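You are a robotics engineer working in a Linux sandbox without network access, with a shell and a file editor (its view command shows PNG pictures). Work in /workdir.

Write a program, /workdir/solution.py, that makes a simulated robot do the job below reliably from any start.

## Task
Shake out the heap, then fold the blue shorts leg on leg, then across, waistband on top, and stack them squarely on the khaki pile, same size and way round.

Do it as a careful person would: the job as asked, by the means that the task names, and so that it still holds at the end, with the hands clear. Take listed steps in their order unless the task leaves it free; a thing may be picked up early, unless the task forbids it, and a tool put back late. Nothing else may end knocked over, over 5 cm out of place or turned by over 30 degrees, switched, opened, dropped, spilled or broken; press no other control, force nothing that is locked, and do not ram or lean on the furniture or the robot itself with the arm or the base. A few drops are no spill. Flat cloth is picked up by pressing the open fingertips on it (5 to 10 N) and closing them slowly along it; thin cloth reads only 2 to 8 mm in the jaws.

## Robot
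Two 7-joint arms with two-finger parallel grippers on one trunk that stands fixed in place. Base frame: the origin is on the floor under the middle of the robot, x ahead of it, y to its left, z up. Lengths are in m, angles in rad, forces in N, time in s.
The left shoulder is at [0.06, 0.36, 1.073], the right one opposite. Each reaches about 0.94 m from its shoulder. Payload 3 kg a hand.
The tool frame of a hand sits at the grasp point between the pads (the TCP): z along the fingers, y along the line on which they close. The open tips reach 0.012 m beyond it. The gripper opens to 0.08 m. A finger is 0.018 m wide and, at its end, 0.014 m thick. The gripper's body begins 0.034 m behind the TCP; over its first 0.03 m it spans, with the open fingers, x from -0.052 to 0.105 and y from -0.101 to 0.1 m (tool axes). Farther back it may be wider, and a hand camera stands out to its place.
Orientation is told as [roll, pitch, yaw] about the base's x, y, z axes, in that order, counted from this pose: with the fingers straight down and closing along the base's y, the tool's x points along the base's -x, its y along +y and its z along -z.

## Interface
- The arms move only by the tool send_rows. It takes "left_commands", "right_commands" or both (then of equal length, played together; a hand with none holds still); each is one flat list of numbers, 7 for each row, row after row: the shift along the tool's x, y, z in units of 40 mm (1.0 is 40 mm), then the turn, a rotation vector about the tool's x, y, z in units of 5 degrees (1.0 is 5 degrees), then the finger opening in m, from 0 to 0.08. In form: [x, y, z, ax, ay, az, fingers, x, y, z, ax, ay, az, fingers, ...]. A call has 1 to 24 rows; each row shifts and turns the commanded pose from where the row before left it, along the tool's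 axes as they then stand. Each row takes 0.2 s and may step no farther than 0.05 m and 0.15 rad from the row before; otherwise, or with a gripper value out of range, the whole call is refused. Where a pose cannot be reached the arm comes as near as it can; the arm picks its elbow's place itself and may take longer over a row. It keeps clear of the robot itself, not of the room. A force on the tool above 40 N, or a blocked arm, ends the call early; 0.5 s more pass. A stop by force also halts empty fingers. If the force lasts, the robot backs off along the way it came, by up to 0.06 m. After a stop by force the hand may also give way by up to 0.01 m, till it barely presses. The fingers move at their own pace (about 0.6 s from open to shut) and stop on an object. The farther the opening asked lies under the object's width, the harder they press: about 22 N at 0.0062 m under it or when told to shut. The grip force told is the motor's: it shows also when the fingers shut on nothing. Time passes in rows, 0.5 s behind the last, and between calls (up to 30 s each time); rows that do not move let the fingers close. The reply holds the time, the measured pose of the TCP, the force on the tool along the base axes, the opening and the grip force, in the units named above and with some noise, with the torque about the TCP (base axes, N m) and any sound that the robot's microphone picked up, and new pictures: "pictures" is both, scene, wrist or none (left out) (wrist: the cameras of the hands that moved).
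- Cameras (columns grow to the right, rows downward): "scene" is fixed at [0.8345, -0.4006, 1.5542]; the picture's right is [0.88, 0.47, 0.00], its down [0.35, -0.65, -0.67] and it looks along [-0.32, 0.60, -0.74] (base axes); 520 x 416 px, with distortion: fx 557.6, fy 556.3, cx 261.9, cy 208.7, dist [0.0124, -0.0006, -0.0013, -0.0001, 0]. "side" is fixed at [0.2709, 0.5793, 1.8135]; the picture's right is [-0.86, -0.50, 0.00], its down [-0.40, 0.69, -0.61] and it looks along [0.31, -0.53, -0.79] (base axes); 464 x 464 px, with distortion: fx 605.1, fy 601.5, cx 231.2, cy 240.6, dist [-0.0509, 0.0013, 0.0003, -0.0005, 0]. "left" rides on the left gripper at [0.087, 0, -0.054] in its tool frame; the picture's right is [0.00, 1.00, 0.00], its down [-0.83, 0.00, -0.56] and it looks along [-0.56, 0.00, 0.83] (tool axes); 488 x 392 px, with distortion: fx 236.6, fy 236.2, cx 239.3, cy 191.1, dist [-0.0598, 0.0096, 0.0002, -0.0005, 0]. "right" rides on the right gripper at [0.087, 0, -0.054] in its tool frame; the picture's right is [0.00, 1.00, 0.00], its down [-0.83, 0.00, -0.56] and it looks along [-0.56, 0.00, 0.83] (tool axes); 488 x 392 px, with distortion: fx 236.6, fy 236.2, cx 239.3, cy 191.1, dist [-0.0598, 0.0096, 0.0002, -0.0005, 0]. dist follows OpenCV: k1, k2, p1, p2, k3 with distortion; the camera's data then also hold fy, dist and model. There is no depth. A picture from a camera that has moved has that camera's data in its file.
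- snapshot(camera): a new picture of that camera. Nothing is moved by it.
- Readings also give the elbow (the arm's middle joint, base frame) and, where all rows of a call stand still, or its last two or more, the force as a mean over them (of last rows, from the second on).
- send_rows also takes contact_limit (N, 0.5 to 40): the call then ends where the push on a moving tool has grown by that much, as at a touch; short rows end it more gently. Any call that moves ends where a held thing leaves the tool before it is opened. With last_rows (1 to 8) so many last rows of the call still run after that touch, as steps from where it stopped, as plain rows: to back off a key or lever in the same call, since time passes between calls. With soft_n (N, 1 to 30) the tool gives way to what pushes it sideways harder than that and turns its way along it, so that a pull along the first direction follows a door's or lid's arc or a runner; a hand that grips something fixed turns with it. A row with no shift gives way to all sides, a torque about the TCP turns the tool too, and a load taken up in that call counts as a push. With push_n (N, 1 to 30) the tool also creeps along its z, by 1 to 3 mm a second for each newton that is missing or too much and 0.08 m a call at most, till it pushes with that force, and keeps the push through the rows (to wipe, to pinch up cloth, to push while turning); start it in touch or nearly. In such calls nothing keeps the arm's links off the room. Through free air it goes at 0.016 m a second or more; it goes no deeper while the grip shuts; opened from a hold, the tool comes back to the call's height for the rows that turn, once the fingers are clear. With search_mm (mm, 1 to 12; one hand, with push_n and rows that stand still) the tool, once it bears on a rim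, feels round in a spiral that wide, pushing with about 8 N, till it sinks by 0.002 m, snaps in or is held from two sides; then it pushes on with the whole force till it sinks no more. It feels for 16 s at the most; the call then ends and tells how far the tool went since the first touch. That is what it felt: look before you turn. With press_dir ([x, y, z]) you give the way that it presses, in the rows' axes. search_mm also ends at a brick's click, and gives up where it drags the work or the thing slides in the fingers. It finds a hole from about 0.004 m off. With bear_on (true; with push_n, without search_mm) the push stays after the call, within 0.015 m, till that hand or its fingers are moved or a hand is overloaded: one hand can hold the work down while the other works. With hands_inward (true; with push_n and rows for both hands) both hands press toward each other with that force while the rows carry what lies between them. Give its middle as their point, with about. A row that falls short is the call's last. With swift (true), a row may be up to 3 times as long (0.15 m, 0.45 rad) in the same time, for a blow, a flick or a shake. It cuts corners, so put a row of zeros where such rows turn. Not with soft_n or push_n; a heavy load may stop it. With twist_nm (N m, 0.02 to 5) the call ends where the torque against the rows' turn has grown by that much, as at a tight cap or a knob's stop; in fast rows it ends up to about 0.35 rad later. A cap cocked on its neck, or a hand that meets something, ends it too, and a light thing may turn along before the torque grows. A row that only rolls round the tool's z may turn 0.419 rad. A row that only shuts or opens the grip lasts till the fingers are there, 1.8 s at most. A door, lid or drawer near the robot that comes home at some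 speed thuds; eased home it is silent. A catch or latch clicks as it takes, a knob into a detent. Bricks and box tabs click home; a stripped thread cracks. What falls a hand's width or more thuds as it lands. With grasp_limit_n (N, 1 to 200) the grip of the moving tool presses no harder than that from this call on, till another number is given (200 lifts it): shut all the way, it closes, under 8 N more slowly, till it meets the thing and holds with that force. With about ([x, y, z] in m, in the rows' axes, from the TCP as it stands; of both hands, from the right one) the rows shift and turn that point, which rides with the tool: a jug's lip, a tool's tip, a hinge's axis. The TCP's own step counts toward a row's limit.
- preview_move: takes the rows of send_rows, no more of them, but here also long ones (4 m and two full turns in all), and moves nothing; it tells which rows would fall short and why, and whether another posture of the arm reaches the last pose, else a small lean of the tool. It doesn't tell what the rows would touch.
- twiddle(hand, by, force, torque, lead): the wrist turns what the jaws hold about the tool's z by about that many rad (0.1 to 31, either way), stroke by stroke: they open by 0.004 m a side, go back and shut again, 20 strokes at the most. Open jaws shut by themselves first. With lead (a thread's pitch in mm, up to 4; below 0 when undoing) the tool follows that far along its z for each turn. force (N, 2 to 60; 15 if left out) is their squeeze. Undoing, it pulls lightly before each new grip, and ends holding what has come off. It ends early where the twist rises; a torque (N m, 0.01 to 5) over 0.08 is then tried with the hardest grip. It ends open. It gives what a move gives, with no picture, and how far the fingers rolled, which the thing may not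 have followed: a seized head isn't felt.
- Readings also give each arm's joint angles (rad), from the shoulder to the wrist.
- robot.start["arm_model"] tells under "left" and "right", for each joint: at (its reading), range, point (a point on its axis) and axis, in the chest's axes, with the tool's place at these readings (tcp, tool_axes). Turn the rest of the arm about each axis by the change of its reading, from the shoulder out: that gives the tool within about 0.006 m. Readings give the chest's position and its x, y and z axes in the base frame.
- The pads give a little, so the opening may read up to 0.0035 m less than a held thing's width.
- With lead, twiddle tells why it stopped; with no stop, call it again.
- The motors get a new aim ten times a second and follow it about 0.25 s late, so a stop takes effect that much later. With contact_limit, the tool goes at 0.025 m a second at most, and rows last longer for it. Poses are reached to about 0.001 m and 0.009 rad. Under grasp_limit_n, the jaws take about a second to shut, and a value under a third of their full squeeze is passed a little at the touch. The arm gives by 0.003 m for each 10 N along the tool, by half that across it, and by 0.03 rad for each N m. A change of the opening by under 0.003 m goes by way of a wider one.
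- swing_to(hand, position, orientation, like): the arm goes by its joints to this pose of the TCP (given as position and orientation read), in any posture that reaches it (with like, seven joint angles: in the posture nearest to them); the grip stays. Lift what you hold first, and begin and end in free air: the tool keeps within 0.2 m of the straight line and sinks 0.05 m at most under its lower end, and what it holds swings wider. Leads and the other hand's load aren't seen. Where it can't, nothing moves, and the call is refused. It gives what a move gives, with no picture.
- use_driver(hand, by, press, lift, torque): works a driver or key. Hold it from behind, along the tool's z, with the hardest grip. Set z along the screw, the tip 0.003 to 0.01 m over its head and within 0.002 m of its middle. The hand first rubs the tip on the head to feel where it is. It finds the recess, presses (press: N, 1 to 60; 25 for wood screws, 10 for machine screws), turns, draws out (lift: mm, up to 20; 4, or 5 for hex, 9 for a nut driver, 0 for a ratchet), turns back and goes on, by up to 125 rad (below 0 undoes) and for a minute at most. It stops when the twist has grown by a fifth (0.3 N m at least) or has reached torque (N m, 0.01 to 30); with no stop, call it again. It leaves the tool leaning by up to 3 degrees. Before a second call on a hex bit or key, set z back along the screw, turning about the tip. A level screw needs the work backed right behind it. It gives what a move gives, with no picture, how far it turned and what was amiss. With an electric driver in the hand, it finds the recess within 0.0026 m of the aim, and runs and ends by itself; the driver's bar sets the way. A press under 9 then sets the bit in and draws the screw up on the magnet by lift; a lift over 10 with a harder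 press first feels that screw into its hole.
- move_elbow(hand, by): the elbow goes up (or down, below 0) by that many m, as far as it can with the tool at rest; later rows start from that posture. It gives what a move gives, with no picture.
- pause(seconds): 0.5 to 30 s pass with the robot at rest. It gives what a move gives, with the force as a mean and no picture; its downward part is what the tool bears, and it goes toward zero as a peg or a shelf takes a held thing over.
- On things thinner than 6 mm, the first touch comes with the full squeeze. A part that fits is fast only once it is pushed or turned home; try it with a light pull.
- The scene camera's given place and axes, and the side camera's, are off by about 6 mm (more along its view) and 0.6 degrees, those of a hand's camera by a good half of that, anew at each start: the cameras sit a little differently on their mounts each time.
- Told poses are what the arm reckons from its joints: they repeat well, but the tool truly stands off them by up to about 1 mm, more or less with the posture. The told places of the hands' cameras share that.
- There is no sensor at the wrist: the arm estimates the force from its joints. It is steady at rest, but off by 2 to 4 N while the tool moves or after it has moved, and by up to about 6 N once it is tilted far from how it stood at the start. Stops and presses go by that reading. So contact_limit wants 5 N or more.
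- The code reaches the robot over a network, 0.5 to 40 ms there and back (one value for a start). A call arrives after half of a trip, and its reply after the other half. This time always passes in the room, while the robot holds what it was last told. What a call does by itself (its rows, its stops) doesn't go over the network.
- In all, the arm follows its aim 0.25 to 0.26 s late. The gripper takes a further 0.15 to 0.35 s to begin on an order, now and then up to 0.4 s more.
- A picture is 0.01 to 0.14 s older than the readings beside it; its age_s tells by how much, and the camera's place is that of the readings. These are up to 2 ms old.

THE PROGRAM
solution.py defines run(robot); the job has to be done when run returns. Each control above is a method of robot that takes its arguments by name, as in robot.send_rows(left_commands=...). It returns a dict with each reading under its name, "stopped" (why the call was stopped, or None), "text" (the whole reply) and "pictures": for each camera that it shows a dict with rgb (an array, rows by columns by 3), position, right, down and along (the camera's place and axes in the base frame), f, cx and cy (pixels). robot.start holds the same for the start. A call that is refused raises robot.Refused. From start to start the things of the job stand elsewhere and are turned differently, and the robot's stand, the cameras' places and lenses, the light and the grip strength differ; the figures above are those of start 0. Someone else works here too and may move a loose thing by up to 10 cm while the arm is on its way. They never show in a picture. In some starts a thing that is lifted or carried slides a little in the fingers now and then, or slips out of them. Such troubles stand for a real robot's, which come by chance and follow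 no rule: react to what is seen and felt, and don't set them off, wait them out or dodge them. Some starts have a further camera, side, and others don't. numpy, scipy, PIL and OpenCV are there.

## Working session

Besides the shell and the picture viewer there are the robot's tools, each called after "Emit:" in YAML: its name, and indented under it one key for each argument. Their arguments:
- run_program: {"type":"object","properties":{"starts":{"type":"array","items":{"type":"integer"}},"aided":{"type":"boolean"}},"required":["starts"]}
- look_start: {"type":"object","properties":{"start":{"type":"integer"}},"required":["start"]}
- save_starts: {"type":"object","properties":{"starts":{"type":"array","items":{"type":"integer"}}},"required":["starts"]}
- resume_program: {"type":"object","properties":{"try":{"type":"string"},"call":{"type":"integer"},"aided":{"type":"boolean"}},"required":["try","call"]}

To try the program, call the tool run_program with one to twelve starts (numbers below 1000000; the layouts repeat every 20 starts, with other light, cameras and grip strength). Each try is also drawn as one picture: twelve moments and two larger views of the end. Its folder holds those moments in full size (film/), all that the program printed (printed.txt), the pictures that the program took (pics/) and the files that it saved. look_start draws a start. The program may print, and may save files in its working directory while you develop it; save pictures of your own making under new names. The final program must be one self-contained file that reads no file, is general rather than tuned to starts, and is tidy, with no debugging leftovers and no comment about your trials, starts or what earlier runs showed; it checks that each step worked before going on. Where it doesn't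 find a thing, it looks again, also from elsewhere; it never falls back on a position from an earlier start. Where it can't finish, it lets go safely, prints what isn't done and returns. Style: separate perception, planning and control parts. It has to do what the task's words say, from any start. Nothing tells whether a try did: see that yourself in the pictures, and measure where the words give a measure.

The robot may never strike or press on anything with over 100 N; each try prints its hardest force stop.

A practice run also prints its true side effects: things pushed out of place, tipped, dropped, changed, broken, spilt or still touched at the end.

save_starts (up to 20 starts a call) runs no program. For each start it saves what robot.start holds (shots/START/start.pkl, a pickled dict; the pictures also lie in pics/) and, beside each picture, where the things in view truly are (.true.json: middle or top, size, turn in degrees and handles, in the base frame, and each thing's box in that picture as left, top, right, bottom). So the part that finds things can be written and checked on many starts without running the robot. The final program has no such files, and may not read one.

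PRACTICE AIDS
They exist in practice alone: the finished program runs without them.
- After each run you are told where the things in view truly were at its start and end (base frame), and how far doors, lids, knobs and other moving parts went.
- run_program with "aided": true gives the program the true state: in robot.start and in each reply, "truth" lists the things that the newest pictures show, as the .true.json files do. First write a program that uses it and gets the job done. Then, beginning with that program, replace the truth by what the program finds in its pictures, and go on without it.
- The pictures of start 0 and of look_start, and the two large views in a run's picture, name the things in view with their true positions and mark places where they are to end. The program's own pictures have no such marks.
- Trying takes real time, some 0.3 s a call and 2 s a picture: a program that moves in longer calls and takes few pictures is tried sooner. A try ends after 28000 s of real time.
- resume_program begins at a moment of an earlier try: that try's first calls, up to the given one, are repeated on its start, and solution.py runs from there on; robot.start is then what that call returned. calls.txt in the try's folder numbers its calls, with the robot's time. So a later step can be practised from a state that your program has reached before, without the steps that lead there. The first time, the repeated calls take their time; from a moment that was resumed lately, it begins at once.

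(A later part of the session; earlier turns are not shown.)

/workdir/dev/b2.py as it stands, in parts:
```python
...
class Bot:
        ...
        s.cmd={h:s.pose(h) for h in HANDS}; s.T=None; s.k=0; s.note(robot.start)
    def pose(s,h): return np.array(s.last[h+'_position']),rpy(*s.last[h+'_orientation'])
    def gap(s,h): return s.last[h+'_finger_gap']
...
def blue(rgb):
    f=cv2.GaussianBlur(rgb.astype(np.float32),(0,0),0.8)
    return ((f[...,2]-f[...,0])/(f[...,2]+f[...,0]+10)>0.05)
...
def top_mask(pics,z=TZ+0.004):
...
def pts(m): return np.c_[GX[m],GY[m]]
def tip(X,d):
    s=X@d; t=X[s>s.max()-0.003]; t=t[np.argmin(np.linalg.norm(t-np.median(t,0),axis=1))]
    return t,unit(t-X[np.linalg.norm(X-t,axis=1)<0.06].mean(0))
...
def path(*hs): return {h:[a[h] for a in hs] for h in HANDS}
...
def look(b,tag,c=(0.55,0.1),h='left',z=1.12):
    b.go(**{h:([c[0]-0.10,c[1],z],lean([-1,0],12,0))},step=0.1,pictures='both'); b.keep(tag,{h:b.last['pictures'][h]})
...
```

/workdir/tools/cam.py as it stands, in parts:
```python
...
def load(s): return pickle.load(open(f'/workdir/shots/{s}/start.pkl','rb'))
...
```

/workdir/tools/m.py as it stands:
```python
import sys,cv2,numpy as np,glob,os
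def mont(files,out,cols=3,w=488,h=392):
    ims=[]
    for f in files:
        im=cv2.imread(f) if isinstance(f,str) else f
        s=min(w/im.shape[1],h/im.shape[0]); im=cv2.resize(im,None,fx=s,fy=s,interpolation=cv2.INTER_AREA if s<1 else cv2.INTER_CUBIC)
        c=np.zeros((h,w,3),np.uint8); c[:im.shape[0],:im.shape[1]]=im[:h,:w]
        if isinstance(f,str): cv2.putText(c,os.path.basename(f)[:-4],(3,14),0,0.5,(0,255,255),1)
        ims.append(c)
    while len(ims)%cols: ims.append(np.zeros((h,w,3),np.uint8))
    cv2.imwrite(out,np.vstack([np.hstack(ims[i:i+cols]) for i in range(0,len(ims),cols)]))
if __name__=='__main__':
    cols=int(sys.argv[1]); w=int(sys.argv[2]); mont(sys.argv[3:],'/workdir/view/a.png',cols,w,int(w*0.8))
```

View /workdir/view/a.png

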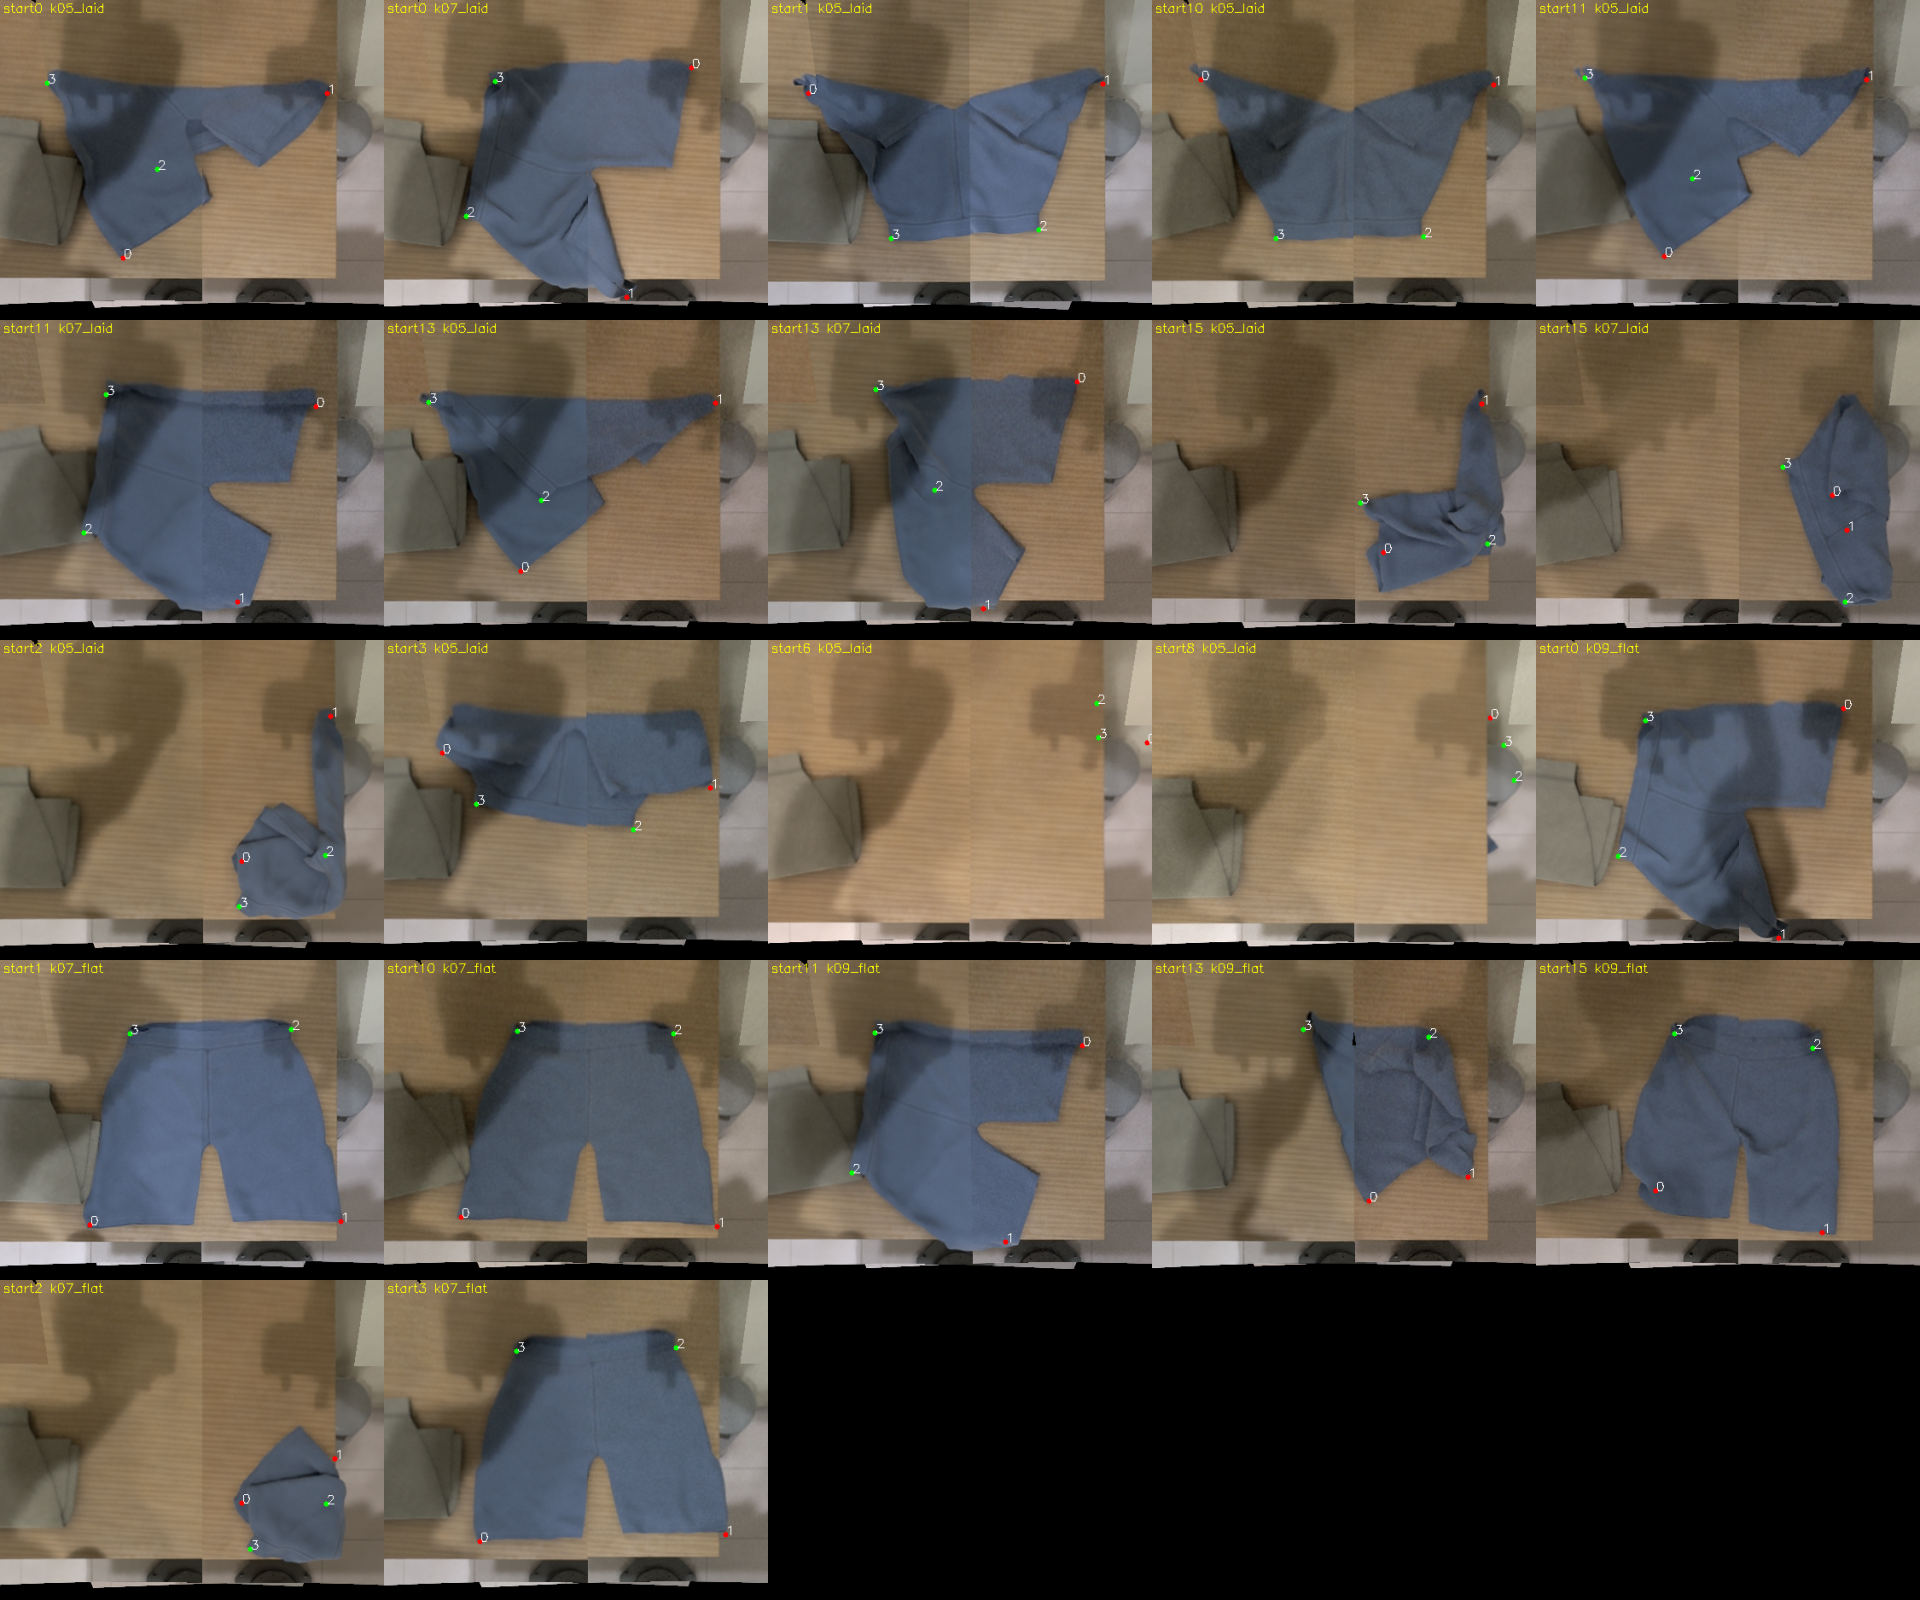

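```bash
cd /workdir; for s in 6 8 15 2; do echo == $s; grep -v "T \[" runs/005_start$s/log.txt | sed -E 's/ real [0-9]+//; s/, /,/g' | cut -c1-150 | sed -n '/KEEP 2/,/KEEP 4/p' | grep -v " off "; done; cat > /tmp/t.py <<'E'
import sys,os,glob
os.chdir('/tmp'); sys.path[:0]=['/workdir/dev','/workdir/tools']
from b2 import *
for f in sorted(glob.glob('/workdir/runs/005*/k03_tip2.pkl')):
    d=pickle.load(open(f,'rb')); C=np.array(d['truth']['own_corners']); p=d['cmd']['left'][0]
    t,u=tip(pts(top_mask([d['pics']['right']])),np.array([0,-1.]))
    print(f.split('/')[-2],'held',np.argmin(np.linalg.norm(C-p,axis=1)),round(np.linalg.norm(C-p,axis=1).min(),3),'tip',t.round(3),np.argmin(np.linalg.norm(C[:,:2]-t,axis=1)),np.linalg.norm(C[:,:2]-t,axis=1).min().round(3))
E
python /tmp/t.py
```

```text
== 6
KEEP 2 tip1
#6 send 10r t 17.1 L[0.5299,0.0993,0.7696] g0.0599 F[-2.1,-0.6,8.3] R[0.4996,-0.15,0.9802] g0.0067 F[0.3,-0.1,-2.5]
#7 send 9r t 25.8 L[0.5297,0.0992,0.7696] g0.0063 F[0.9,1.8,6.0] R[0.4996,-0.1499,0.9801] g0.0067 F[-0.7,0.3,-3.5]
#8 send 13r t 28.1 L[0.4997,0.2508,1.15] g0.0 F[-1.6,-0.5,-2.6] R[0.5004,-0.0503,1.0] g0.0799 F[0.1,1.0,-0.4]
    | stopped in row 7 (left hand): the held thing left the tool; the commanded pose is now the measured one
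#9 send 14r t 31.4 L[0.499,0.3993,1.1295] g0.0 F[-1.7,-2.2,0.4] R[0.4194,-0.0999,1.0498] g0.0799 F[-0.8,-1.4,-2.9]
KEEP 3 tip2
#10 send 9r t 33.8 L[0.4999,0.3997,1.1301] g0.0 F[-0.6,-1.4,-0.3] R[0.5581,0.0438,0.7685] g0.0599 F[-0.5,1.0,1.7]
#11 send 9r t 37.1 L[0.4998,0.3997,1.1301] g0.0 F[-0.1,-1.9,-0.8] R[0.5586,0.0442,0.7684] g0.0059 F[-1.0,0.7,5.3]
#12 send 7r t 39.8 L[0.4211,0.4546,1.2195] g0.0 F[-0.9,-2.6,-1.6] R[0.4201,-0.113,1.2201] g0.0056 F[0.3,-1.2,-5.4]
#13 send 2r t 44.0 L[0.4205,0.5298,1.2197] g0.0 F[-1.5,-2.7,-1.1] R[0.4199,-0.1884,1.2202] g0.0056 F[-0.5,1.3,-2.9]
KEEP 4 hold
== 8
KEEP 2 tip1
#6 send 9r t 13.8 L[0.4807,0.1686,0.7672] g0.06 F[0.2,1.5,2.1] R[0.5001,-0.1496,0.9803] g0.0043 F[1.1,-0.3,-3.2]
#7 send 8r t 21.7 L[0.4814,0.1686,0.7667] g0.0082 F[1.6,1.1,11.5] R[0.4999,-0.1496,0.9803] g0.0043 F[-0.5,1.3,-2.5]
#8 send 13r t 24.2 L[0.4999,0.25,1.1507] g0.0 F[-0.9,2.8,0.3] R[0.5001,-0.0502,1.0007] g0.08 F[-0.8,-0.2,-1.4]
    | stopped in row 7 (left hand): the held thing left the tool; the commanded pose is now the measured one
#9 send 14r t 27.7 L[0.5002,0.4008,1.13] g0.0 F[-0.6,1.4,0.5] R[0.42,-0.1,1.0499] g0.08 F[0.3,1.5,-0.1]
KEEP 3 tip2
#10 send 10r t 30.3 L[0.5003,0.3998,1.1302] g0.0 F[0.1,1.8,0.7] R[0.5711,0.0207,0.7674] g0.0598 F[-1.3,0.7,3.4]
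#11 send 8r t 38.0 L[0.5001,0.3998,1.1303] g0.0 F[0.0,0.2,-0.4] R[0.5723,0.0209,0.7665] g0.0067 F[-2.5,0.8,10.2]
#12 send 7r t 40.5 L[0.4202,0.4557,1.2202] g0.0 F[0.9,1.8,2.3] R[0.4198,-0.1151,1.2197] g0.0035 F[0.0,1.5,-3.0]
#13 send 2r t 44.0 L[0.4205,0.5308,1.2202] g0.0 F[-0.5,0.0,1.0] R[0.4199,-0.1899,1.2197] g0.0035 F[0.5,2.6,-3.7]
KEEP 4 hold
== 15
KEEP 2 tip1
#6 send 9r t 16.1 L[0.498,0.2216,0.7672] g0.06 F[1.2,0.7,-0.1] R[0.5004,-0.149,0.9805] g0.0039 F[-0.3,0.8,-1.8]
#7 send 9r t 24.5 L[0.4996,0.221,0.7659] g0.0066 F[1.1,0.4,6.3] R[0.5003,-0.1491,0.9805] g0.0039 F[-0.2,0.7,-1.3]
#8 send 13r t 29.2 L[0.4859,0.102,1.5186] g0.006 F[-2.5,-0.3,-2.0] R[0.4208,-0.2489,1.101] g0.0801 F[0.1,0.7,-1.0]
#9 send 10r t 32.5 L[0.5021,0.3996,1.1298] g0.0057 F[-0.2,0.1,-1.2] R[0.4201,-0.1014,1.0499] g0.0801 F[0.9,1.1,-0.3]
KEEP 3 tip2
#10 send 10r t 35.1 L[0.5024,0.3998,1.1304] g0.0057 F[0.2,-0.2,-2.1] R[0.5228,0.0568,0.767] g0.06 F[-0.6,0.4,1.0]
#11 send 9r t 39.7 L[0.5024,0.3997,1.1304] g0.0057 F[-0.1,-0.3,-1.9] R[0.5228,0.0574,0.7652] g0.0048 F[-0.8,0.5,4.7]
#12 send 7r t 42.4 L[0.4234,0.4563,1.2202] g0.0057 F[1.4,-2.0,0.1] R[0.4214,-0.1144,1.2191] g0.0042 F[-1.1,1.4,-2.0]
#13 send 2r t 44.8 L[0.4236,0.4913,1.2209] g0.0 F[0.4,0.6,-0.5] R[0.4208,-0.1499,1.2192] g0.0042 F[0.2,0.6,-2.3]
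    | stopped in row 2 (right hand): the force on the tool changed by as much as was asked; the commanded pose now lies on the row's line,as far along
KEEP 4 hold
== 2
KEEP 2 tip1
#6 send 9r t 18.5 L[0.4871,0.1853,0.7681] g0.0601 F[-0.6,1.3,1.9] R[0.5001,-0.1502,0.9795] g0.0037 F[-1.9,0.8,-3.2]
#7 send 8r t 28.3 L[0.4872,0.1855,0.7683] g0.0068 F[-2.0,-0.9,3.8] R[0.4999,-0.1502,0.9795] g0.0037 F[-1.2,3.1,-2.6]
#8 send 13r t 33.2 L[0.4815,0.1019,1.5201] g0.0062 F[-0.3,1.0,-3.5] R[0.42,-0.25,1.0991] g0.0797 F[-0.2,1.6,-1.0]
#9 send 10r t 35.9 L[0.5005,0.4025,1.1292] g0.0059 F[-0.5,-0.9,-3.1] R[0.4202,-0.1001,1.0489] g0.0797 F[-0.8,1.4,-1.9]
KEEP 3 tip2
#10 send 10r t 38.4 L[0.5012,0.4012,1.1291] g0.0059 F[0.2,0.0,-2.5] R[0.522,0.1191,0.7663] g0.0598 F[-1.4,1.9,0.7]
#11 send 8r t 47.2 L[0.501,0.4012,1.1292] g0.0059 F[-0.4,0.1,-3.2] R[0.5226,0.1197,0.7657] g0.0047 F[-1.6,0.9,5.2]
#12 send 7r t 49.3 L[0.4216,0.4562,1.2198] g0.0059 F[-0.9,-1.8,-3.0] R[0.4193,-0.1149,1.2182] g0.0043 F[-1.7,2.9,-3.6]
#13 send 2r t 51.1 L[0.4217,0.4805,1.22] g0.0 F[-0.2,1.2,-1.7] R[0.4202,-0.1393,1.2172] g0.0043 F[-0.5,0.7,-2.6]
    | stopped in row 1 (left hand): the held thing left the tool; the commanded pose is now the measured one
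KEEP 4 hold
005_start0 held 3 0.04 tip [0.518 0.034] 1 0.018
005_start1 held 0 0.021 tip [ 0.472 -0.06 ] 1 0.006
005_start10 held 0 0.032 tip [ 0.496 -0.068] 1 0.016
005_start11 held 3 0.027 tip [0.546 0.05 ] 1 0.008
005_start13 held 3 0.036 tip [0.54  0.086] 1 0.014
005_start15 held 3 0.031 tip [0.53  0.034] 1 0.009
005_start2 held 3 0.053 tip [0.53  0.096] 1 0.019
005_start3 held 0 0.095 tip [0.452 0.098] 1 0.099
005_start6 held 3 0.379 tip [0.562 0.018] 1 0.134
005_start8 held 3 0.361 tip [ 0.578 -0.004] 1 0.129
```

```bash
cd /workdir; python tools/kv.py 5 384 '005_*/k02*.pkl' '005_*/k03*.pkl'
```

```text
(no output)
```

View /workdir/view/a.png

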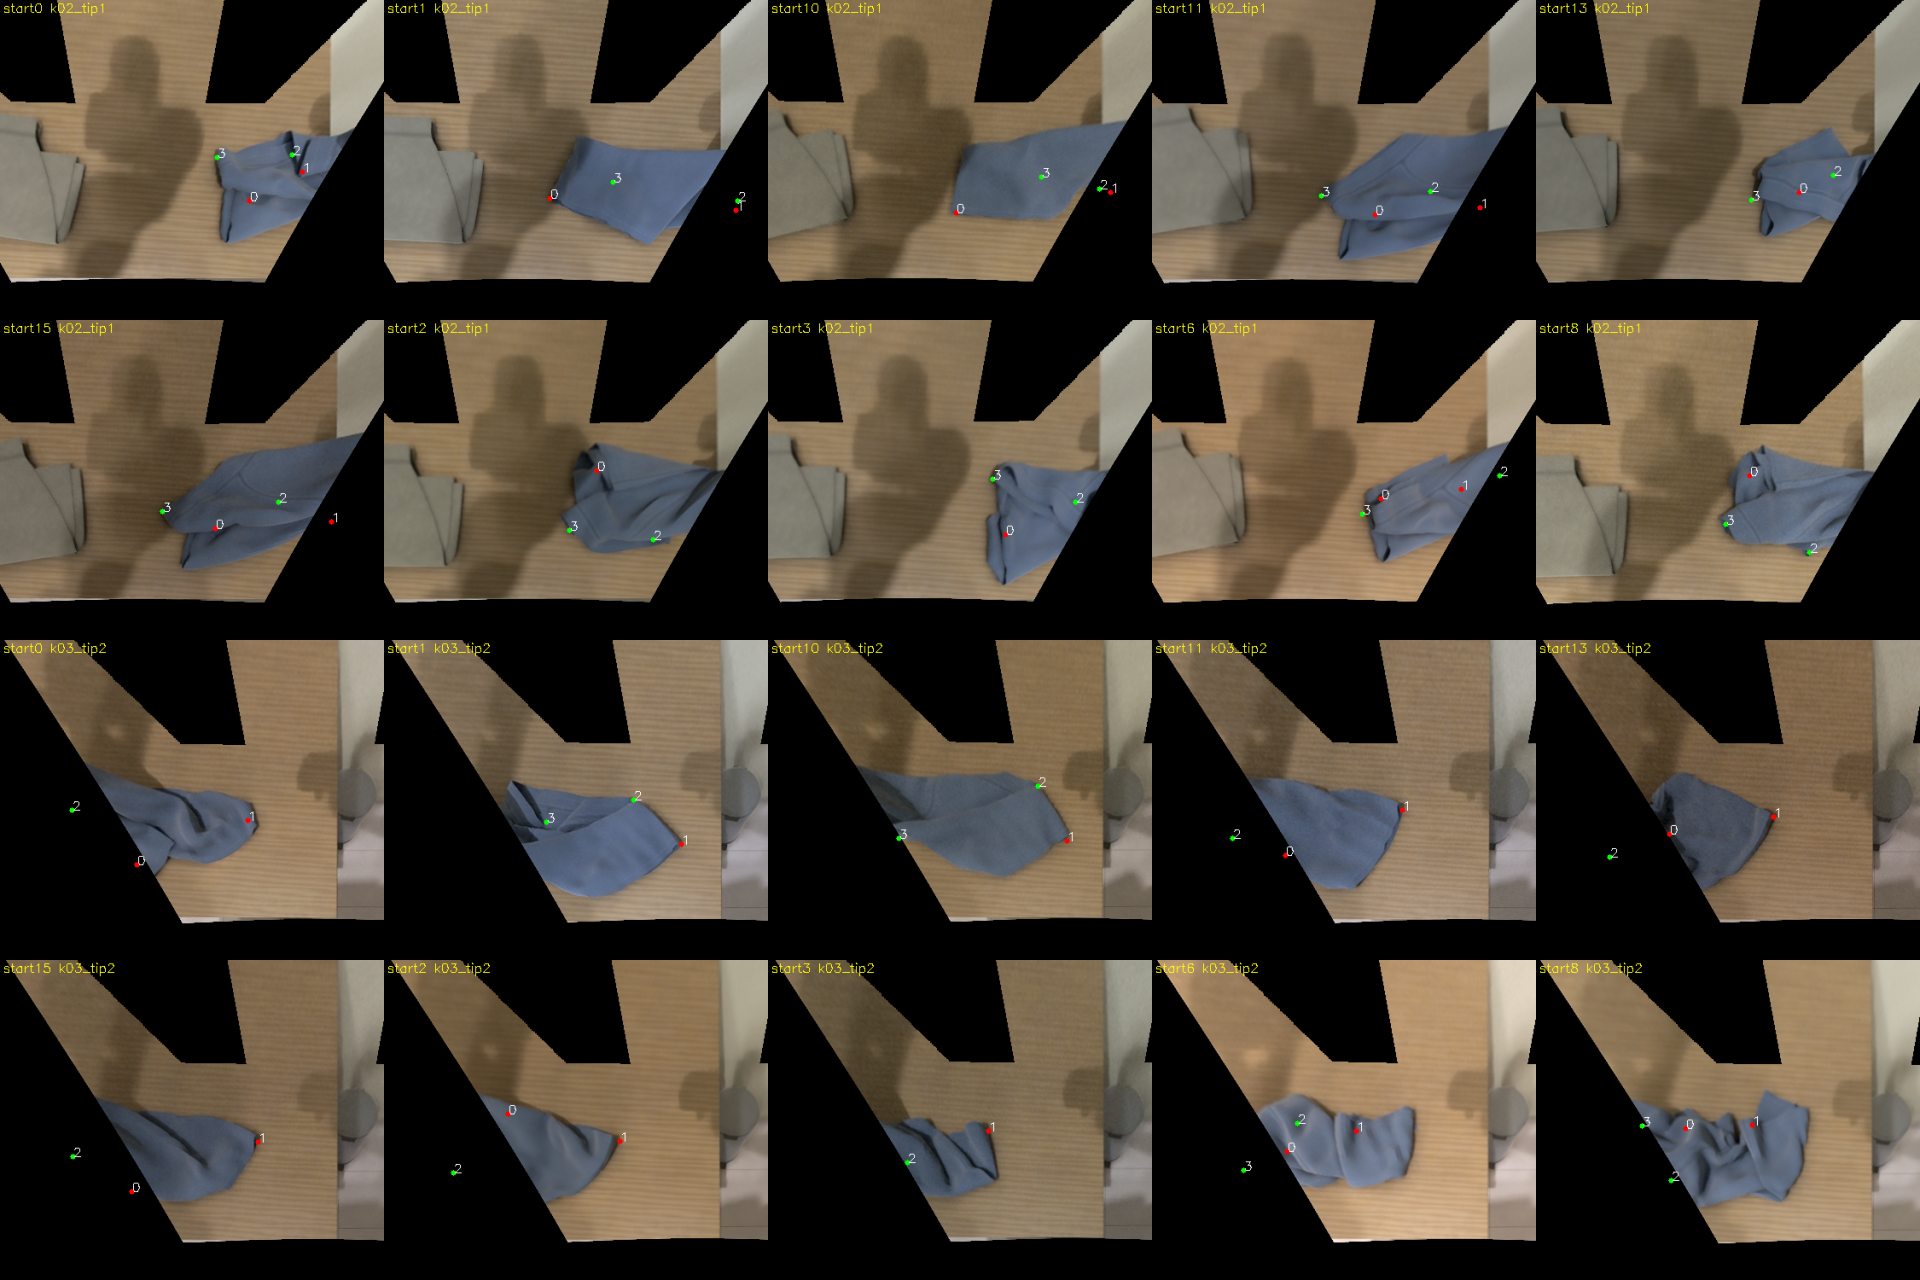

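```bash
mkdir -p /workdir/src; cd /workdir/src; cat > a_head.py <<'E'
"""Shake out the blue shorts, fold them leg on leg and across, and stack them on the khaki pile.

The heap is passed from hand to hand by its lowest tip until it hangs by the two outer hem
corners. Laid down like that it shows its waistband, by which it is shaken and laid flat. The left
leg is turned onto the right one. Both hands then pinch the line of the cross fold, lift it and lay
the pack down with its left edge on the pile, from where the left hand draws it into place.
The hand cameras check every step; a step that went wrong is done again.
"""
from dataclasses import dataclass
from typing import NamedTuple, Optional

import cv2
import numpy as np
from scipy.ndimage import map_coordinates
from scipy.optimize import least_squares
from scipy.spatial.transform import Rotation

HANDS = ("left", "right")
SIDE = {"left": 1.0, "right": -1.0}
OTHER = {"left": "right", "right": "left"}
SHOULDER = {"left": np.array([0.06, 0.36]), "right": np.array([0.06, -0.36])}
FINGERS_DOWN = np.diag([-1.0, 1.0, -1.0])
FINGERTIP = 0.012
OPEN = 0.08

TABLE_Z = 0.75
TABLE_NEAR = 0.285
TABLE_RIGHT = -0.15
PILE_TOP = TABLE_Z + 0.032
PILE_HALF_SIZE = np.array([0.139, 0.158])
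LAYER = 0.001

# Outlines run counter-clockwise in the garment's own frame: x toward the waistband, y to the left.
# The flat and the halved shorts have their origin in the middle of the waistband.
SIDE_SEAM = [(0.0, 0.19), (-0.04, 0.193), (-0.10, 0.222), (-0.15, 0.245), (-0.20, 0.258),
             (-0.28, 0.275), (-0.35, 0.287), (-0.46, 0.30)]
INSEAM = [(-0.46, 0.045), (-0.29, 0.015)]
RIGHT_HALF = [(x, -y) for x, y in (SIDE_SEAM + INSEAM)[::-1]]
FLAT_SHAPE = SIDE_SEAM + INSEAM + RIGHT_HALF
HALF_SHAPE = [(0.0, 0.0), (-0.27, 0.0)] + RIGHT_HALF
WAISTBAND_SHAPE = [(-0.05, -0.203), (0.0, -0.19), (0.0, 0.19), (-0.05, 0.203)]
FOLDED_SHAPE = [(0.136, 0.154), (-0.129, 0.155), (-0.134, -0.119), (0.049, -0.146),
                (0.058, -0.07), (0.132, -0.032)]


class Setback(Exception):
    """A step did not work out; the job can go on from a new look."""


# ======================================================================================
# Geometry
# ======================================================================================

def unit(vector):
    vector = np.asarray(vector, float)
    return vector / max(np.linalg.norm(vector), 1e-9)


def direction(angle):
    return np.array([np.cos(angle), np.sin(angle)])


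def angle_of(vector):
    return np.arctan2(vector[1], vector[0])


def wrap(angle, around=0.0, period=2 * np.pi):
    return (angle - around + period / 2) % period - period / 2 + around


def at(xy, z):
    return np.array([xy[0], xy[1], z])


def upright(yaw=0.0):
    """The tool's rotation with the fingers straight down."""
    return Rotation.from_euler("z", yaw).as_matrix() @ FINGERS_DOWN


def leaning(rotation, toward, degrees):
    """The rotation tipped so that the fingers point that far toward a level direction."""
    x, y = unit(toward)
    return Rotation.from_rotvec(np.array([y, -x, 0.0]) * np.radians(degrees)).as_matrix() @ rotation


def blend(first, second, share):
    turn = Rotation.from_matrix(first.T @ second).as_rotvec()
    return first @ Rotation.from_rotvec(turn * share).as_matrix()


@dataclass
class Frame:
    """A place and a heading on the table."""
    origin: np.ndarray
    heading: float

    @property
    def ahead(self):
        return direction(self.heading)

    @property
    def left(self):
        return direction(self.heading + np.pi / 2)

    def to_base(self, points):
        return self.origin + np.asarray(points, float) @ np.array([self.ahead, self.left])

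    def to_own(self, points):
        return (np.asarray(points, float) - self.origin) @ np.array([self.ahead, self.left]).T


def along_outline(corners, closed=True, spacing=0.008):
    corners = np.array(corners + corners[:1] if closed else corners, float)
    run = np.r_[0, np.cumsum(np.linalg.norm(np.diff(corners, axis=0), axis=1))]
    marks = np.arange(0, run[-1], spacing)
    return np.c_[np.interp(marks, run, corners[:, 0]), np.interp(marks, run, corners[:, 1])]


E
cat > b_see.py <<'E'
# ======================================================================================
# Perception
# ======================================================================================

CELL = 0.002
GRID_CORNER = np.array([0.18, -0.30])
GRID = np.stack(np.meshgrid(np.arange(420), np.arange(620), indexing="ij"), -1) * CELL + GRID_CORNER
ON_TABLE = (GRID[..., 0] > TABLE_NEAR + 0.015) & (GRID[..., 1] > TABLE_RIGHT + 0.015)
FINGERS_IN_PICTURE = np.array([[0, 392], [0, 360], [105, 245], [168, 245], [168, 325], [110, 362],
                               [375, 362], [312, 325], [312, 245], [380, 245], [488, 360], [488, 392]])


def project(picture, points):
    """The pixels of points in the base frame; points behind the camera land outside the picture."""
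    axes = np.array([picture["right"], picture["down"], picture["along"]], float)
    local = (points - np.array(picture["position"])) @ axes.T
    depth = np.maximum(local[..., 2], 1e-6)
    x, y = np.clip(local[..., 0] / depth, -3, 3), np.clip(local[..., 1] / depth, -3, 3)
    k1, k2, p1, p2, k3 = picture.get("dist", [0.0] * 5)
    r2 = np.minimum(x * x + y * y, 4.0)
    radial = 1 + r2 * (k1 + r2 * (k2 + r2 * k3))
    u = picture["f"] * (x * radial + 2 * p1 * x * y + p2 * (r2 + 2 * x * x)) + picture["cx"]
    v = picture.get("fy", picture["f"]) * (y * radial + p1 * (r2 + 2 * y * y) + 2 * p2 * x * y) + picture["cy"]
    return u.astype(np.float32), v.astype(np.float32)


def largest_patch(mask):
    """The connected part of a mask that covers most of the table, with its specks and holes closed."""
    mask = cv2.morphologyEx(mask.astype(np.uint8), cv2.MORPH_OPEN, np.ones((3, 3), np.uint8))
    count, labels = cv2.connectedComponents(mask)
    sizes = np.bincount(labels[ON_TABLE], minlength=count + 1)[1:]
    if sizes.max() * CELL ** 2 < 0.001:
        return np.zeros(mask.shape, bool)
    patch = (labels == 1 + sizes.argmax()).astype(np.uint8)
    return cv2.morphologyEx(patch, cv2.MORPH_CLOSE, np.ones((3, 3), np.uint8)) > 0


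def sample(field, points, order=1):
    return map_coordinates(field, ((points - GRID_CORNER) / CELL).T, order=order, mode="nearest")


class Fit(NamedTuple):
    frame: Frame
    typical: float
    worst: float


class Silhouette:
    """What a thing covers, seen from above, and the part of the table about which nothing is known."""

    def __init__(self, mask, hidden):
        self.points = GRID[mask]
        self.area = len(self.points) * CELL ** 2
        inside = cv2.distanceTransform(mask.astype(np.uint8), cv2.DIST_L2, cv2.DIST_MASK_PRECISE)
        outside = cv2.distanceTransform((~mask).astype(np.uint8), cv2.DIST_L2, cv2.DIST_MASK_PRECISE)
        self.distance = np.where(mask, 0.5 - inside, np.minimum(outside - 0.5, 500)) * CELL
        self.hidden = cv2.dilate(hidden.astype(np.uint8), np.ones((7, 7), np.uint8))
        self.rim = GRID[mask & (inside < 1.5) & (self.hidden == 0)]

    @property
    def middle(self):
        return self.points.mean(0)

    def tip(self, toward, near=None, within=0.07):
        """The point that lies farthest in a direction, of all points or of those near a place."""
        points = self.points
        if near is not None:
            points = points[np.linalg.norm(points - near, axis=1) < within]
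        if not len(points):
            raise Setback("a corner of the shorts is not where their outline puts it")
        reach = points @ unit(toward)
        front = points[reach > reach.max() - 0.003]
        return front[np.linalg.norm(front - np.median(front, 0), axis=1).argmin()]

    def inward(self, point):
        """The direction from a point on the rim into the cloth around it."""
        return unit(self.points[np.linalg.norm(self.points - point, axis=1) < 0.06].mean(0) - point)

    def edge(self, start, toward):
        """Where a straight line from a point on the cloth leaves the cloth."""
        line = start + np.arange(0, 0.45, 0.001)[:, None] * unit(toward)
        return line[np.argmax(sample(self.distance, line) > 0)]

    def fit(self, outline, guess):
        """Shifts and turns an outline from a guess until it lies on the rim."""
        def placed(pose):
            return Frame(pose[:2], pose[2]).to_base(outline)

        pose = np.r_[guess.origin, guess.heading]
        for scale in (0.02, 0.004):
            shown = sample(self.hidden, placed(pose), order=0) == 0
            if shown.mean() < 0.3:
                return Fit(guess, np.inf, np.inf)
            pose = least_squares(lambda p: sample(self.distance, placed(p)[shown]), pose, loss="cauchy",
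                                 f_scale=scale, x_scale=[0.01, 0.01, 0.05], max_nfev=30).x
        misses = np.abs(sample(self.distance, placed(pose)[shown]))
        return Fit(Frame(pose[:2], wrap(pose[2])), misses.mean(), misses.max())

    def fit_whole(self, shape, headings):
        """The best fit of a closed shape; cloth outside the shape counts as a miss too."""
        outline = along_outline(shape)
        polygon = np.float32(shape)
        moments = cv2.moments(polygon)
        middle = np.array([moments["m10"], moments["m01"]]) / moments["m00"]
        guesses = [Frame(Frame(self.middle, heading).to_base(-middle), heading) for heading in headings]
        best = min((self.fit(outline, guess) for guess in guesses), key=lambda fit: fit.typical)
        beyond = [-cv2.pointPolygonTest(polygon, (float(x), float(y)), True)
                  for x, y in best.frame.to_own(self.rim[::3])]
        return best._replace(worst=max([best.worst] + beyond))


class View:
    """The pictures of the hand cameras, laid flat on a level plane."""

    def __init__(self, pictures, height=TABLE_Z + 0.004):
        plane = np.dstack([GRID, np.full(GRID.shape[:2], height)])
        nearest = np.full(GRID.shape[:2], np.inf)
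        self.warmth = np.zeros(GRID.shape[:2], np.float32)
        for picture in pictures:
            rgb = cv2.GaussianBlur(picture["rgb"].astype(np.float32), (0, 0), 0.8)
            warmth = (rgb[..., 0] - rgb[..., 2]) / (rgb[..., 0] + rgb[..., 2] + 10)
            clear = cv2.fillPoly(np.ones(warmth.shape, np.uint8), [FINGERS_IN_PICTURE], 0)
            u, v = project(picture, plane)
            distance = np.linalg.norm(plane - np.array(picture["position"]), axis=-1)
            better = (cv2.remap(clear, u, v, cv2.INTER_NEAREST) > 0) & (distance < nearest)
            self.warmth[better] = cv2.remap(warmth, u, v, cv2.INTER_LINEAR, borderMode=cv2.BORDER_REPLICATE)[better]
            nearest[better] = distance[better]
        self.seen = np.isfinite(nearest)
        self.blue = largest_patch(self.seen & (self.warmth < -0.05))
        self.shorts = Silhouette(self.blue, ~self.seen)

    def pile(self):
        """Khaki is far less warm in colour than the wood around it, but not blue."""
        hidden = ~self.seen | (cv2.dilate(self.blue.astype(np.uint8), np.ones((5, 5), np.uint8)) > 0)
        free = ON_TABLE & ~hidden
        wood = np.percentile(self.warmth[free], 70)
        khaki = largest_patch(free & (self.warmth < 0.6 * wood))
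        if khaki.any():
            khaki = largest_patch(free & (self.warmth < (wood + np.median(self.warmth[khaki])) / 2))
        return Silhouette(khaki, hidden)


def find_pile(view, last=None):
    """The frame of the pile's top garment, or None; the last known frame helps when it is part covered."""
    pile = view.pile()
    if pile.area < 0.015:
        return None
    if last is not None and pile.area < 0.055:
        fit = pile.fit(along_outline(FOLDED_SHAPE), last)
    else:
        fit = pile.fit_whole(FOLDED_SHAPE, np.radians(np.arange(-180, 180, 30)))
    return fit.frame if fit.typical < 0.008 else None


def find_flat(shorts):
    """The frame of shorts that lie spread out smoothly with the waistband away from the robot, or None."""
    if shorts.area < 0.18:
        return None
    fit = shorts.fit_whole(FLAT_SHAPE, [0.0])
    return fit.frame if fit.typical < 0.008 and fit.worst < 0.028 else None


def find_half(shorts):
    """The frame of shorts that lie leg on leg, or None."""
    if not 0.085 < shorts.area < 0.135:
        return None
    fit = shorts.fit_whole(HALF_SHAPE, [0.0])
    return fit.frame if fit.typical < 0.011 and fit.worst < 0.035 else None


def find_pack(shorts):
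    """The frame of shorts that are folded like those on the pile, or None."""
    if not 0.05 < shorts.area < 0.095:
        return None
    fit = shorts.fit_whole(FOLDED_SHAPE, np.radians([-20, 0, 20]))
    return fit.frame if fit.typical < 0.012 and fit.worst < 0.04 else None


def find_waistband(shorts):
    """The two ends of a waistband that lies bare across the table, the left one first, or None."""
    if shorts.area < 0.11:
        return None
    outline = along_outline(WAISTBAND_SHAPE, closed=False)
    fits = []
    for heading in np.radians([-20, 0, 20, 160, 180, 200]):
        reach = shorts.points @ direction(heading)
        front = shorts.points[reach > reach.max() - 0.05]
        fits.append(shorts.fit(outline, Frame(front.mean(0) + 0.02 * direction(heading), heading)))
    fit = min(fits, key=lambda fit: fit.typical)
    frame = fit.frame
    facing_in = frame.to_own(shorts.middle)[0] < -0.1 and abs(frame.ahead[0]) > 0.8
    if fit.typical > 0.008 or fit.worst > 0.025 or not facing_in:
        return None
    ends = [shorts.tip(frame.ahead + side * frame.left, frame.to_base([0, side * 0.19]), 0.04) for side in (1, -1)]
    return sorted(ends, key=lambda end: -end[1])


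def edge_errors(shorts, pile):
    """How far the far, left, near and right edge of the shorts lie outside those of the pile."""
    own = pile.to_own(shorts.points)
    high, low = np.max(FOLDED_SHAPE, 0), np.min(FOLDED_SHAPE, 0)
    return np.r_[np.percentile(own, 99.9, axis=0) - high, low - np.percentile(own, 0.1, axis=0)]


E
cat > /tmp/t.py <<'E'
import sys,glob,pickle,time,re
exec(open('/workdir/src/a_head.py').read()+open('/workdir/src/b_see.py').read())
for f in sorted(glob.glob('/workdir/runs/005*/k*laid.pkl')+glob.glob('/workdir/runs/005*/k*flat.pkl')+glob.glob('/workdir/runs/01*/k*.pkl')):
    d=pickle.load(open(f,'rb')); t=time.time(); pics=[d['pics'][h] for h in HANDS if h in d['pics']]
    v=View(pics); s=v.shorts; out=f'{f[14:-4]:24s} A={s.area:.3f}'
    if s.area>0.02:
        for n,sh in (('flat',FLAT_SHAPE),('half',HALF_SHAPE),('pack',FOLDED_SHAPE)):
            ft=s.fit_whole(sh,[0.]); 
            if ft.typical<0.015: out+=f' {n} {ft.typical*1e3:.1f}/{ft.worst*1e3:.0f} {ft.frame.origin.round(3)} {np.degrees(ft.frame.heading):.0f}'
        w=find_waistband(s)
        if w is not None:
            C=np.array(d['truth']['own_corners'])[2:,:2]; out+=f' waist err {[int(1e3*np.linalg.norm(C-e,axis=1).min()) for e in w]}'
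    p=find_pile(View(pics[:1],PILE_TOP))
    if p: out+=f' pile {p.origin.round(3)} {np.degrees(p.heading):.1f}'
    print(out,round(time.time()-t,1))
E
python /tmp/t.py
```

```text
005_start0/k05_laid      A=0.143 pile [0.521 0.582] -7.9 0.3
005_start0/k07_laid      A=0.186 pile [0.519 0.586] -7.8 0.3
005_start0/k09_flat      A=0.183 pile [0.517 0.578] -7.6 0.3
005_start1/k05_laid      A=0.168 pile [0.514 0.548] -3.0 0.3
005_start1/k07_flat      A=0.228 flat 3.5/10 [0.797 0.142] 1 waist err [9, 10] pile [0.514 0.548] -2.9 0.3
005_start10/k05_laid     A=0.163 pile [0.531 0.581] 14.9 0.3
005_start10/k07_flat     A=0.219 flat 3.1/19 [0.8   0.146] -1 half 14.6/338 [0.8   0.151] -1 waist err [5, 12] pile [0.529 0.583] 13.9 0.3
005_start11/k05_laid     A=0.148 pile [0.541 0.545] 9.0 0.3
005_start11/k07_laid     A=0.193 pile [0.542 0.545] 9.3 0.3
005_start11/k09_flat     A=0.194 pile [0.542 0.544] 9.6 0.3
005_start13/k05_laid     A=0.138 pile [0.537 0.581] 5.0 0.3
005_start13/k07_laid     A=0.164 pile [0.535 0.581] 5.0 0.3
005_start13/k09_flat     A=0.104 pile [0.537 0.581] 5.1 0.2
005_start15/k05_laid     A=0.071 pile [0.512 0.572] 10.0 0.2
005_start15/k07_laid     A=0.083 pile [0.512 0.571] 10.0 0.2
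005_start15/k09_flat     A=0.201 pile [0.512 0.572] 10.1 0.3
005_start2/k05_laid      A=0.069 pile [0.501 0.59 ] -0.3 0.2
005_start2/k07_flat      A=0.057 pile [0.501 0.59 ] -0.2 0.2
005_start3/k05_laid      A=0.131 pile [0.521 0.593] 1.6 0.4
005_start3/k07_flat      A=0.225 flat 4.0/16 [0.813 0.141] 2 waist err [10, 30] pile [0.521 0.594] 1.8 0.4
005_start6/k05_laid      A=0.000 pile [0.531 0.557] 10.8 0.2
005_start8/k05_laid      A=0.000 pile [0.477 0.56 ] 1.2 0.2
010_start10/k01_half     A=0.116 half 3.4/16 [0.801 0.154] -1 pile [0.527 0.585] 14.3 0.4
011_start10/k01_pack     A=0.066 pack 8.8/44 [0.532 0.161] -6 0.4
012_start10/k01_end      A=0.075 pack 10.7/39 [0.542 0.56 ] 13 0.1
013_start10/k01_end      A=0.069 pack 10.3/53 [0.545 0.57 ] 19 0.1
014_start10/k01_pack     A=0.054 pack 12.3/77 [0.678 0.006] 3 pile [0.529 0.581] 14.4 0.3
014_start10/k02_end      A=0.032 pack 4.5/82 [ 0.663 -0.003] -4 pile [0.53  0.583] 14.1 0.3
015_start10/k01_pack     A=0.083 pack 12.3/75 [0.48  0.371] 6 pile [0.53  0.581] 14.4 0.2
015_start10/k02_end      A=0.090 0.1
016_start10/k01_pack     A=0.074 pack 5.3/33 [0.499 0.343] 4 pile [0.53  0.584] 14.6 0.2
```

```bash
cd /workdir; cat > /tmp/t.py <<'E'
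import sys,glob,pickle,time,re,json
exec(open('/workdir/src/a_head.py').read()+open('/workdir/src/b_see.py').read())
for f in sorted(glob.glob('/workdir/runs/005*/k*laid.pkl')+glob.glob('/workdir/runs/005*/k*flat.pkl')):
    d=pickle.load(open(f,'rb')); pics=[d['pics'][h] for h in HANDS if h in d['pics']]
    s=View(pics).shorts
    if s.area<0.1: continue
    out=f'{f[14:-4]:24s}'
    for shape in (WAISTBAND_SHAPE,[(-0.04, -0.2), (0.0, -0.187), (0.0, 0.187), (-0.04, 0.2)]):
      outline = along_outline(shape, closed=False); fits=[]
      for heading in np.radians([-20, 0, 20, 160, 180, 200]):
        reach = s.points @ direction(heading); front = s.points[reach > reach.max() - 0.05]
        fits.append(s.fit(outline, Frame(front.mean(0) + 0.02 * direction(heading), heading)))
      for ft in (min(fits[:3],key=lambda f:f.typical),min(fits[3:],key=lambda f:f.typical)): out+=f' | {ft.typical*1e3:.1f}/{ft.worst*1e3:.0f} {ft.frame.origin.round(2)} {np.degrees(ft.frame.heading):.0f}'
    print(out)
for s in range(20):
    o={}
    for f in glob.glob(f'/workdir/shots/{s}/pics/*.true.json'):
        for t in json.load(open(f))['things']:
            if 'khaki' in t['name']: o[t['centre'][2] if 'centre' in t else 0]=t
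    print(s,[{k:v for k,v in t.items() if k not in('box','name')} for t in o.values()][:2])
E
python /tmp/t.py | cut -c1-260
```

```text
005_start0/k05_laid      | 5.6/45 [0.75 0.11] -179 | 9.0/59 [0.58 0.45] -73 | 6.6/46 [0.75 0.17] 0 | 7.4/50 [0.57 0.45] -73
005_start0/k07_laid      | 4.5/36 [0.8  0.12] 2 | 11.7/56 [0.29 0.19] 160 | 3.8/28 [0.8  0.12] 2 | 10.0/87 [0.27 0.16] 164
005_start0/k09_flat      | 4.4/37 [0.8  0.12] 1 | 4.5/29 [0.33 0.3 ] 139 | 3.8/29 [0.8  0.12] 1 | 10.8/39 [0.29 0.21] 154
005_start1/k05_laid      | 5.6/48 [0.75 0.05] 14 | 7.0/41 [0.4  0.15] -176 | 4.4/37 [0.75 0.05] 14 | 5.5/23 [0.4  0.17] -176
005_start1/k07_flat      | 3.2/12 [0.8  0.14] 2 | 10.3/50 [0.34 0.02] -0 | 2.7/13 [0.8  0.14] 2 | 9.0/43 [0.34 0.02] -0
005_start10/k05_laid     | 5.5/51 [0.73 0.04] -164 | 7.2/26 [0.4  0.17] -178 | 3.2/38 [0.74 0.34] 163 | 6.3/28 [0.4  0.17] -178
005_start10/k07_flat     | 4.9/24 [0.8  0.15] -0 | 10.1/47 [0.34 0.06] -1 | 4.0/17 [0.8  0.14] -0 | 8.8/43 [0.34 0.05] -2
005_start11/k05_laid     | 5.2/53 [0.77 0.29] -3 | 8.3/58 [0.6  0.45] -72 | 4.1/40 [0.77 0.31] -3 | 6.6/47 [0.6  0.45] -72
005_start11/k07_laid     | 5.5/53 [0.79 0.18] -3 | 4.5/39 [0.26 0.05] -108 | 4.6/43 [0.79 0.18] -3 | 5.1/27 [0.33 0.27] 142
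005_start11/k09_flat     | 6.4/54 [0.79 0.18] -3 | 5.5/30 [0.35 0.3 ] 141 | 5.5/41 [0.78 0.08] 179 | 5.4/29 [0.35 0.3 ] 141
005_start13/k05_laid     | 4.9/48 [0.77 0.33] -2 | 7.6/59 [0.59 0.44] -67 | 3.7/37 [0.77 0.34] -2 | 6.1/49 [0.58 0.44] -67
005_start13/k07_laid     | 4.3/29 [0.81 0.12] 1 | 4.6/24 [0.5  0.33] 96 | 3.8/23 [0.81 0.11] 1 | 4.0/21 [0.5  0.33] 96
005_start13/k09_flat     | 14.3/87 [0.8  0.13] -5 | 20.4/53 [0.48 0.01] -143 | 11.5/66 [0.79 0.11] -5 | 23.2/60 [0.47 0.03] 170
005_start15/k09_flat     | 11.5/32 [0.81 0.14] -3 | 6.2/43 [0.34 0.19] 171 | 10.5/32 [0.81 0.13] -3 | 5.6/34 [0.34 0.19] 172
005_start3/k05_laid      | 6.1/43 [0.77 0.12] -178 | 6.2/22 [0.53 0.22] 173 | 5.0/35 [0.77 0.14] -178 | 5.5/15 [0.53 0.23] 173
005_start3/k07_flat      | 4.5/20 [0.82 0.13] 4 | 10.4/47 [0.36 0.03] 2 | 3.7/14 [0.82 0.14] 4 | 9.1/44 [0.36 0.03] 1
0 []
1 []
2 []
3 []
4 []
5 []
6 [{'centre': [0.545, 0.564, 0.774], 'size': [0.317, 0.278, 0.016], 'yaw': -79.0, 'tilt': 0, 'foot_top_z': [0.766, 0.782]}, {'centre': [0.539, 0.568, 0.758], 'size': [0.317, 0.278, 0.016], 'yaw': -82.0, 'tilt': 0, 'foot_top_z': [0.747, 0.768]}]
7 [{'centre': [0.535, 0.549, 0.774], 'size': [0.317, 0.278, 0.016], 'yaw': -86.0, 'tilt': 0, 'foot_top_z': [0.766, 0.782]}, {'centre': [0.528, 0.549, 0.758], 'size': [0.317, 0.278, 0.016], 'yaw': -89.0, 'tilt': 0, 'foot_top_z': [0.747, 0.768]}]
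8 []
9 [{'centre': [0.509, 0.556, 0.774], 'size': [0.317, 0.278, 0.016], 'yaw': -97.0, 'tilt': 0, 'foot_top_z': [0.766, 0.782]}, {'centre': [0.503, 0.563, 0.758], 'size': [0.317, 0.278, 0.016], 'yaw': -99.0, 'tilt': 0, 'foot_top_z': [0.747, 0.768]}]
10 []
11 []
12 []
13 [{'centre': [0.546, 0.587, 0.774], 'size': [0.317, 0.278, 0.016], 'yaw': -85.0, 'tilt': 0, 'foot_top_z': [0.766, 0.782]}, {'centre': [0.539, 0.588, 0.758], 'size': [0.317, 0.278, 0.016], 'yaw': -87.0, 'tilt': 0, 'foot_top_z': [0.747, 0.768]}]
14 []
15 []
16 []
17 []
18 []
19 []
```

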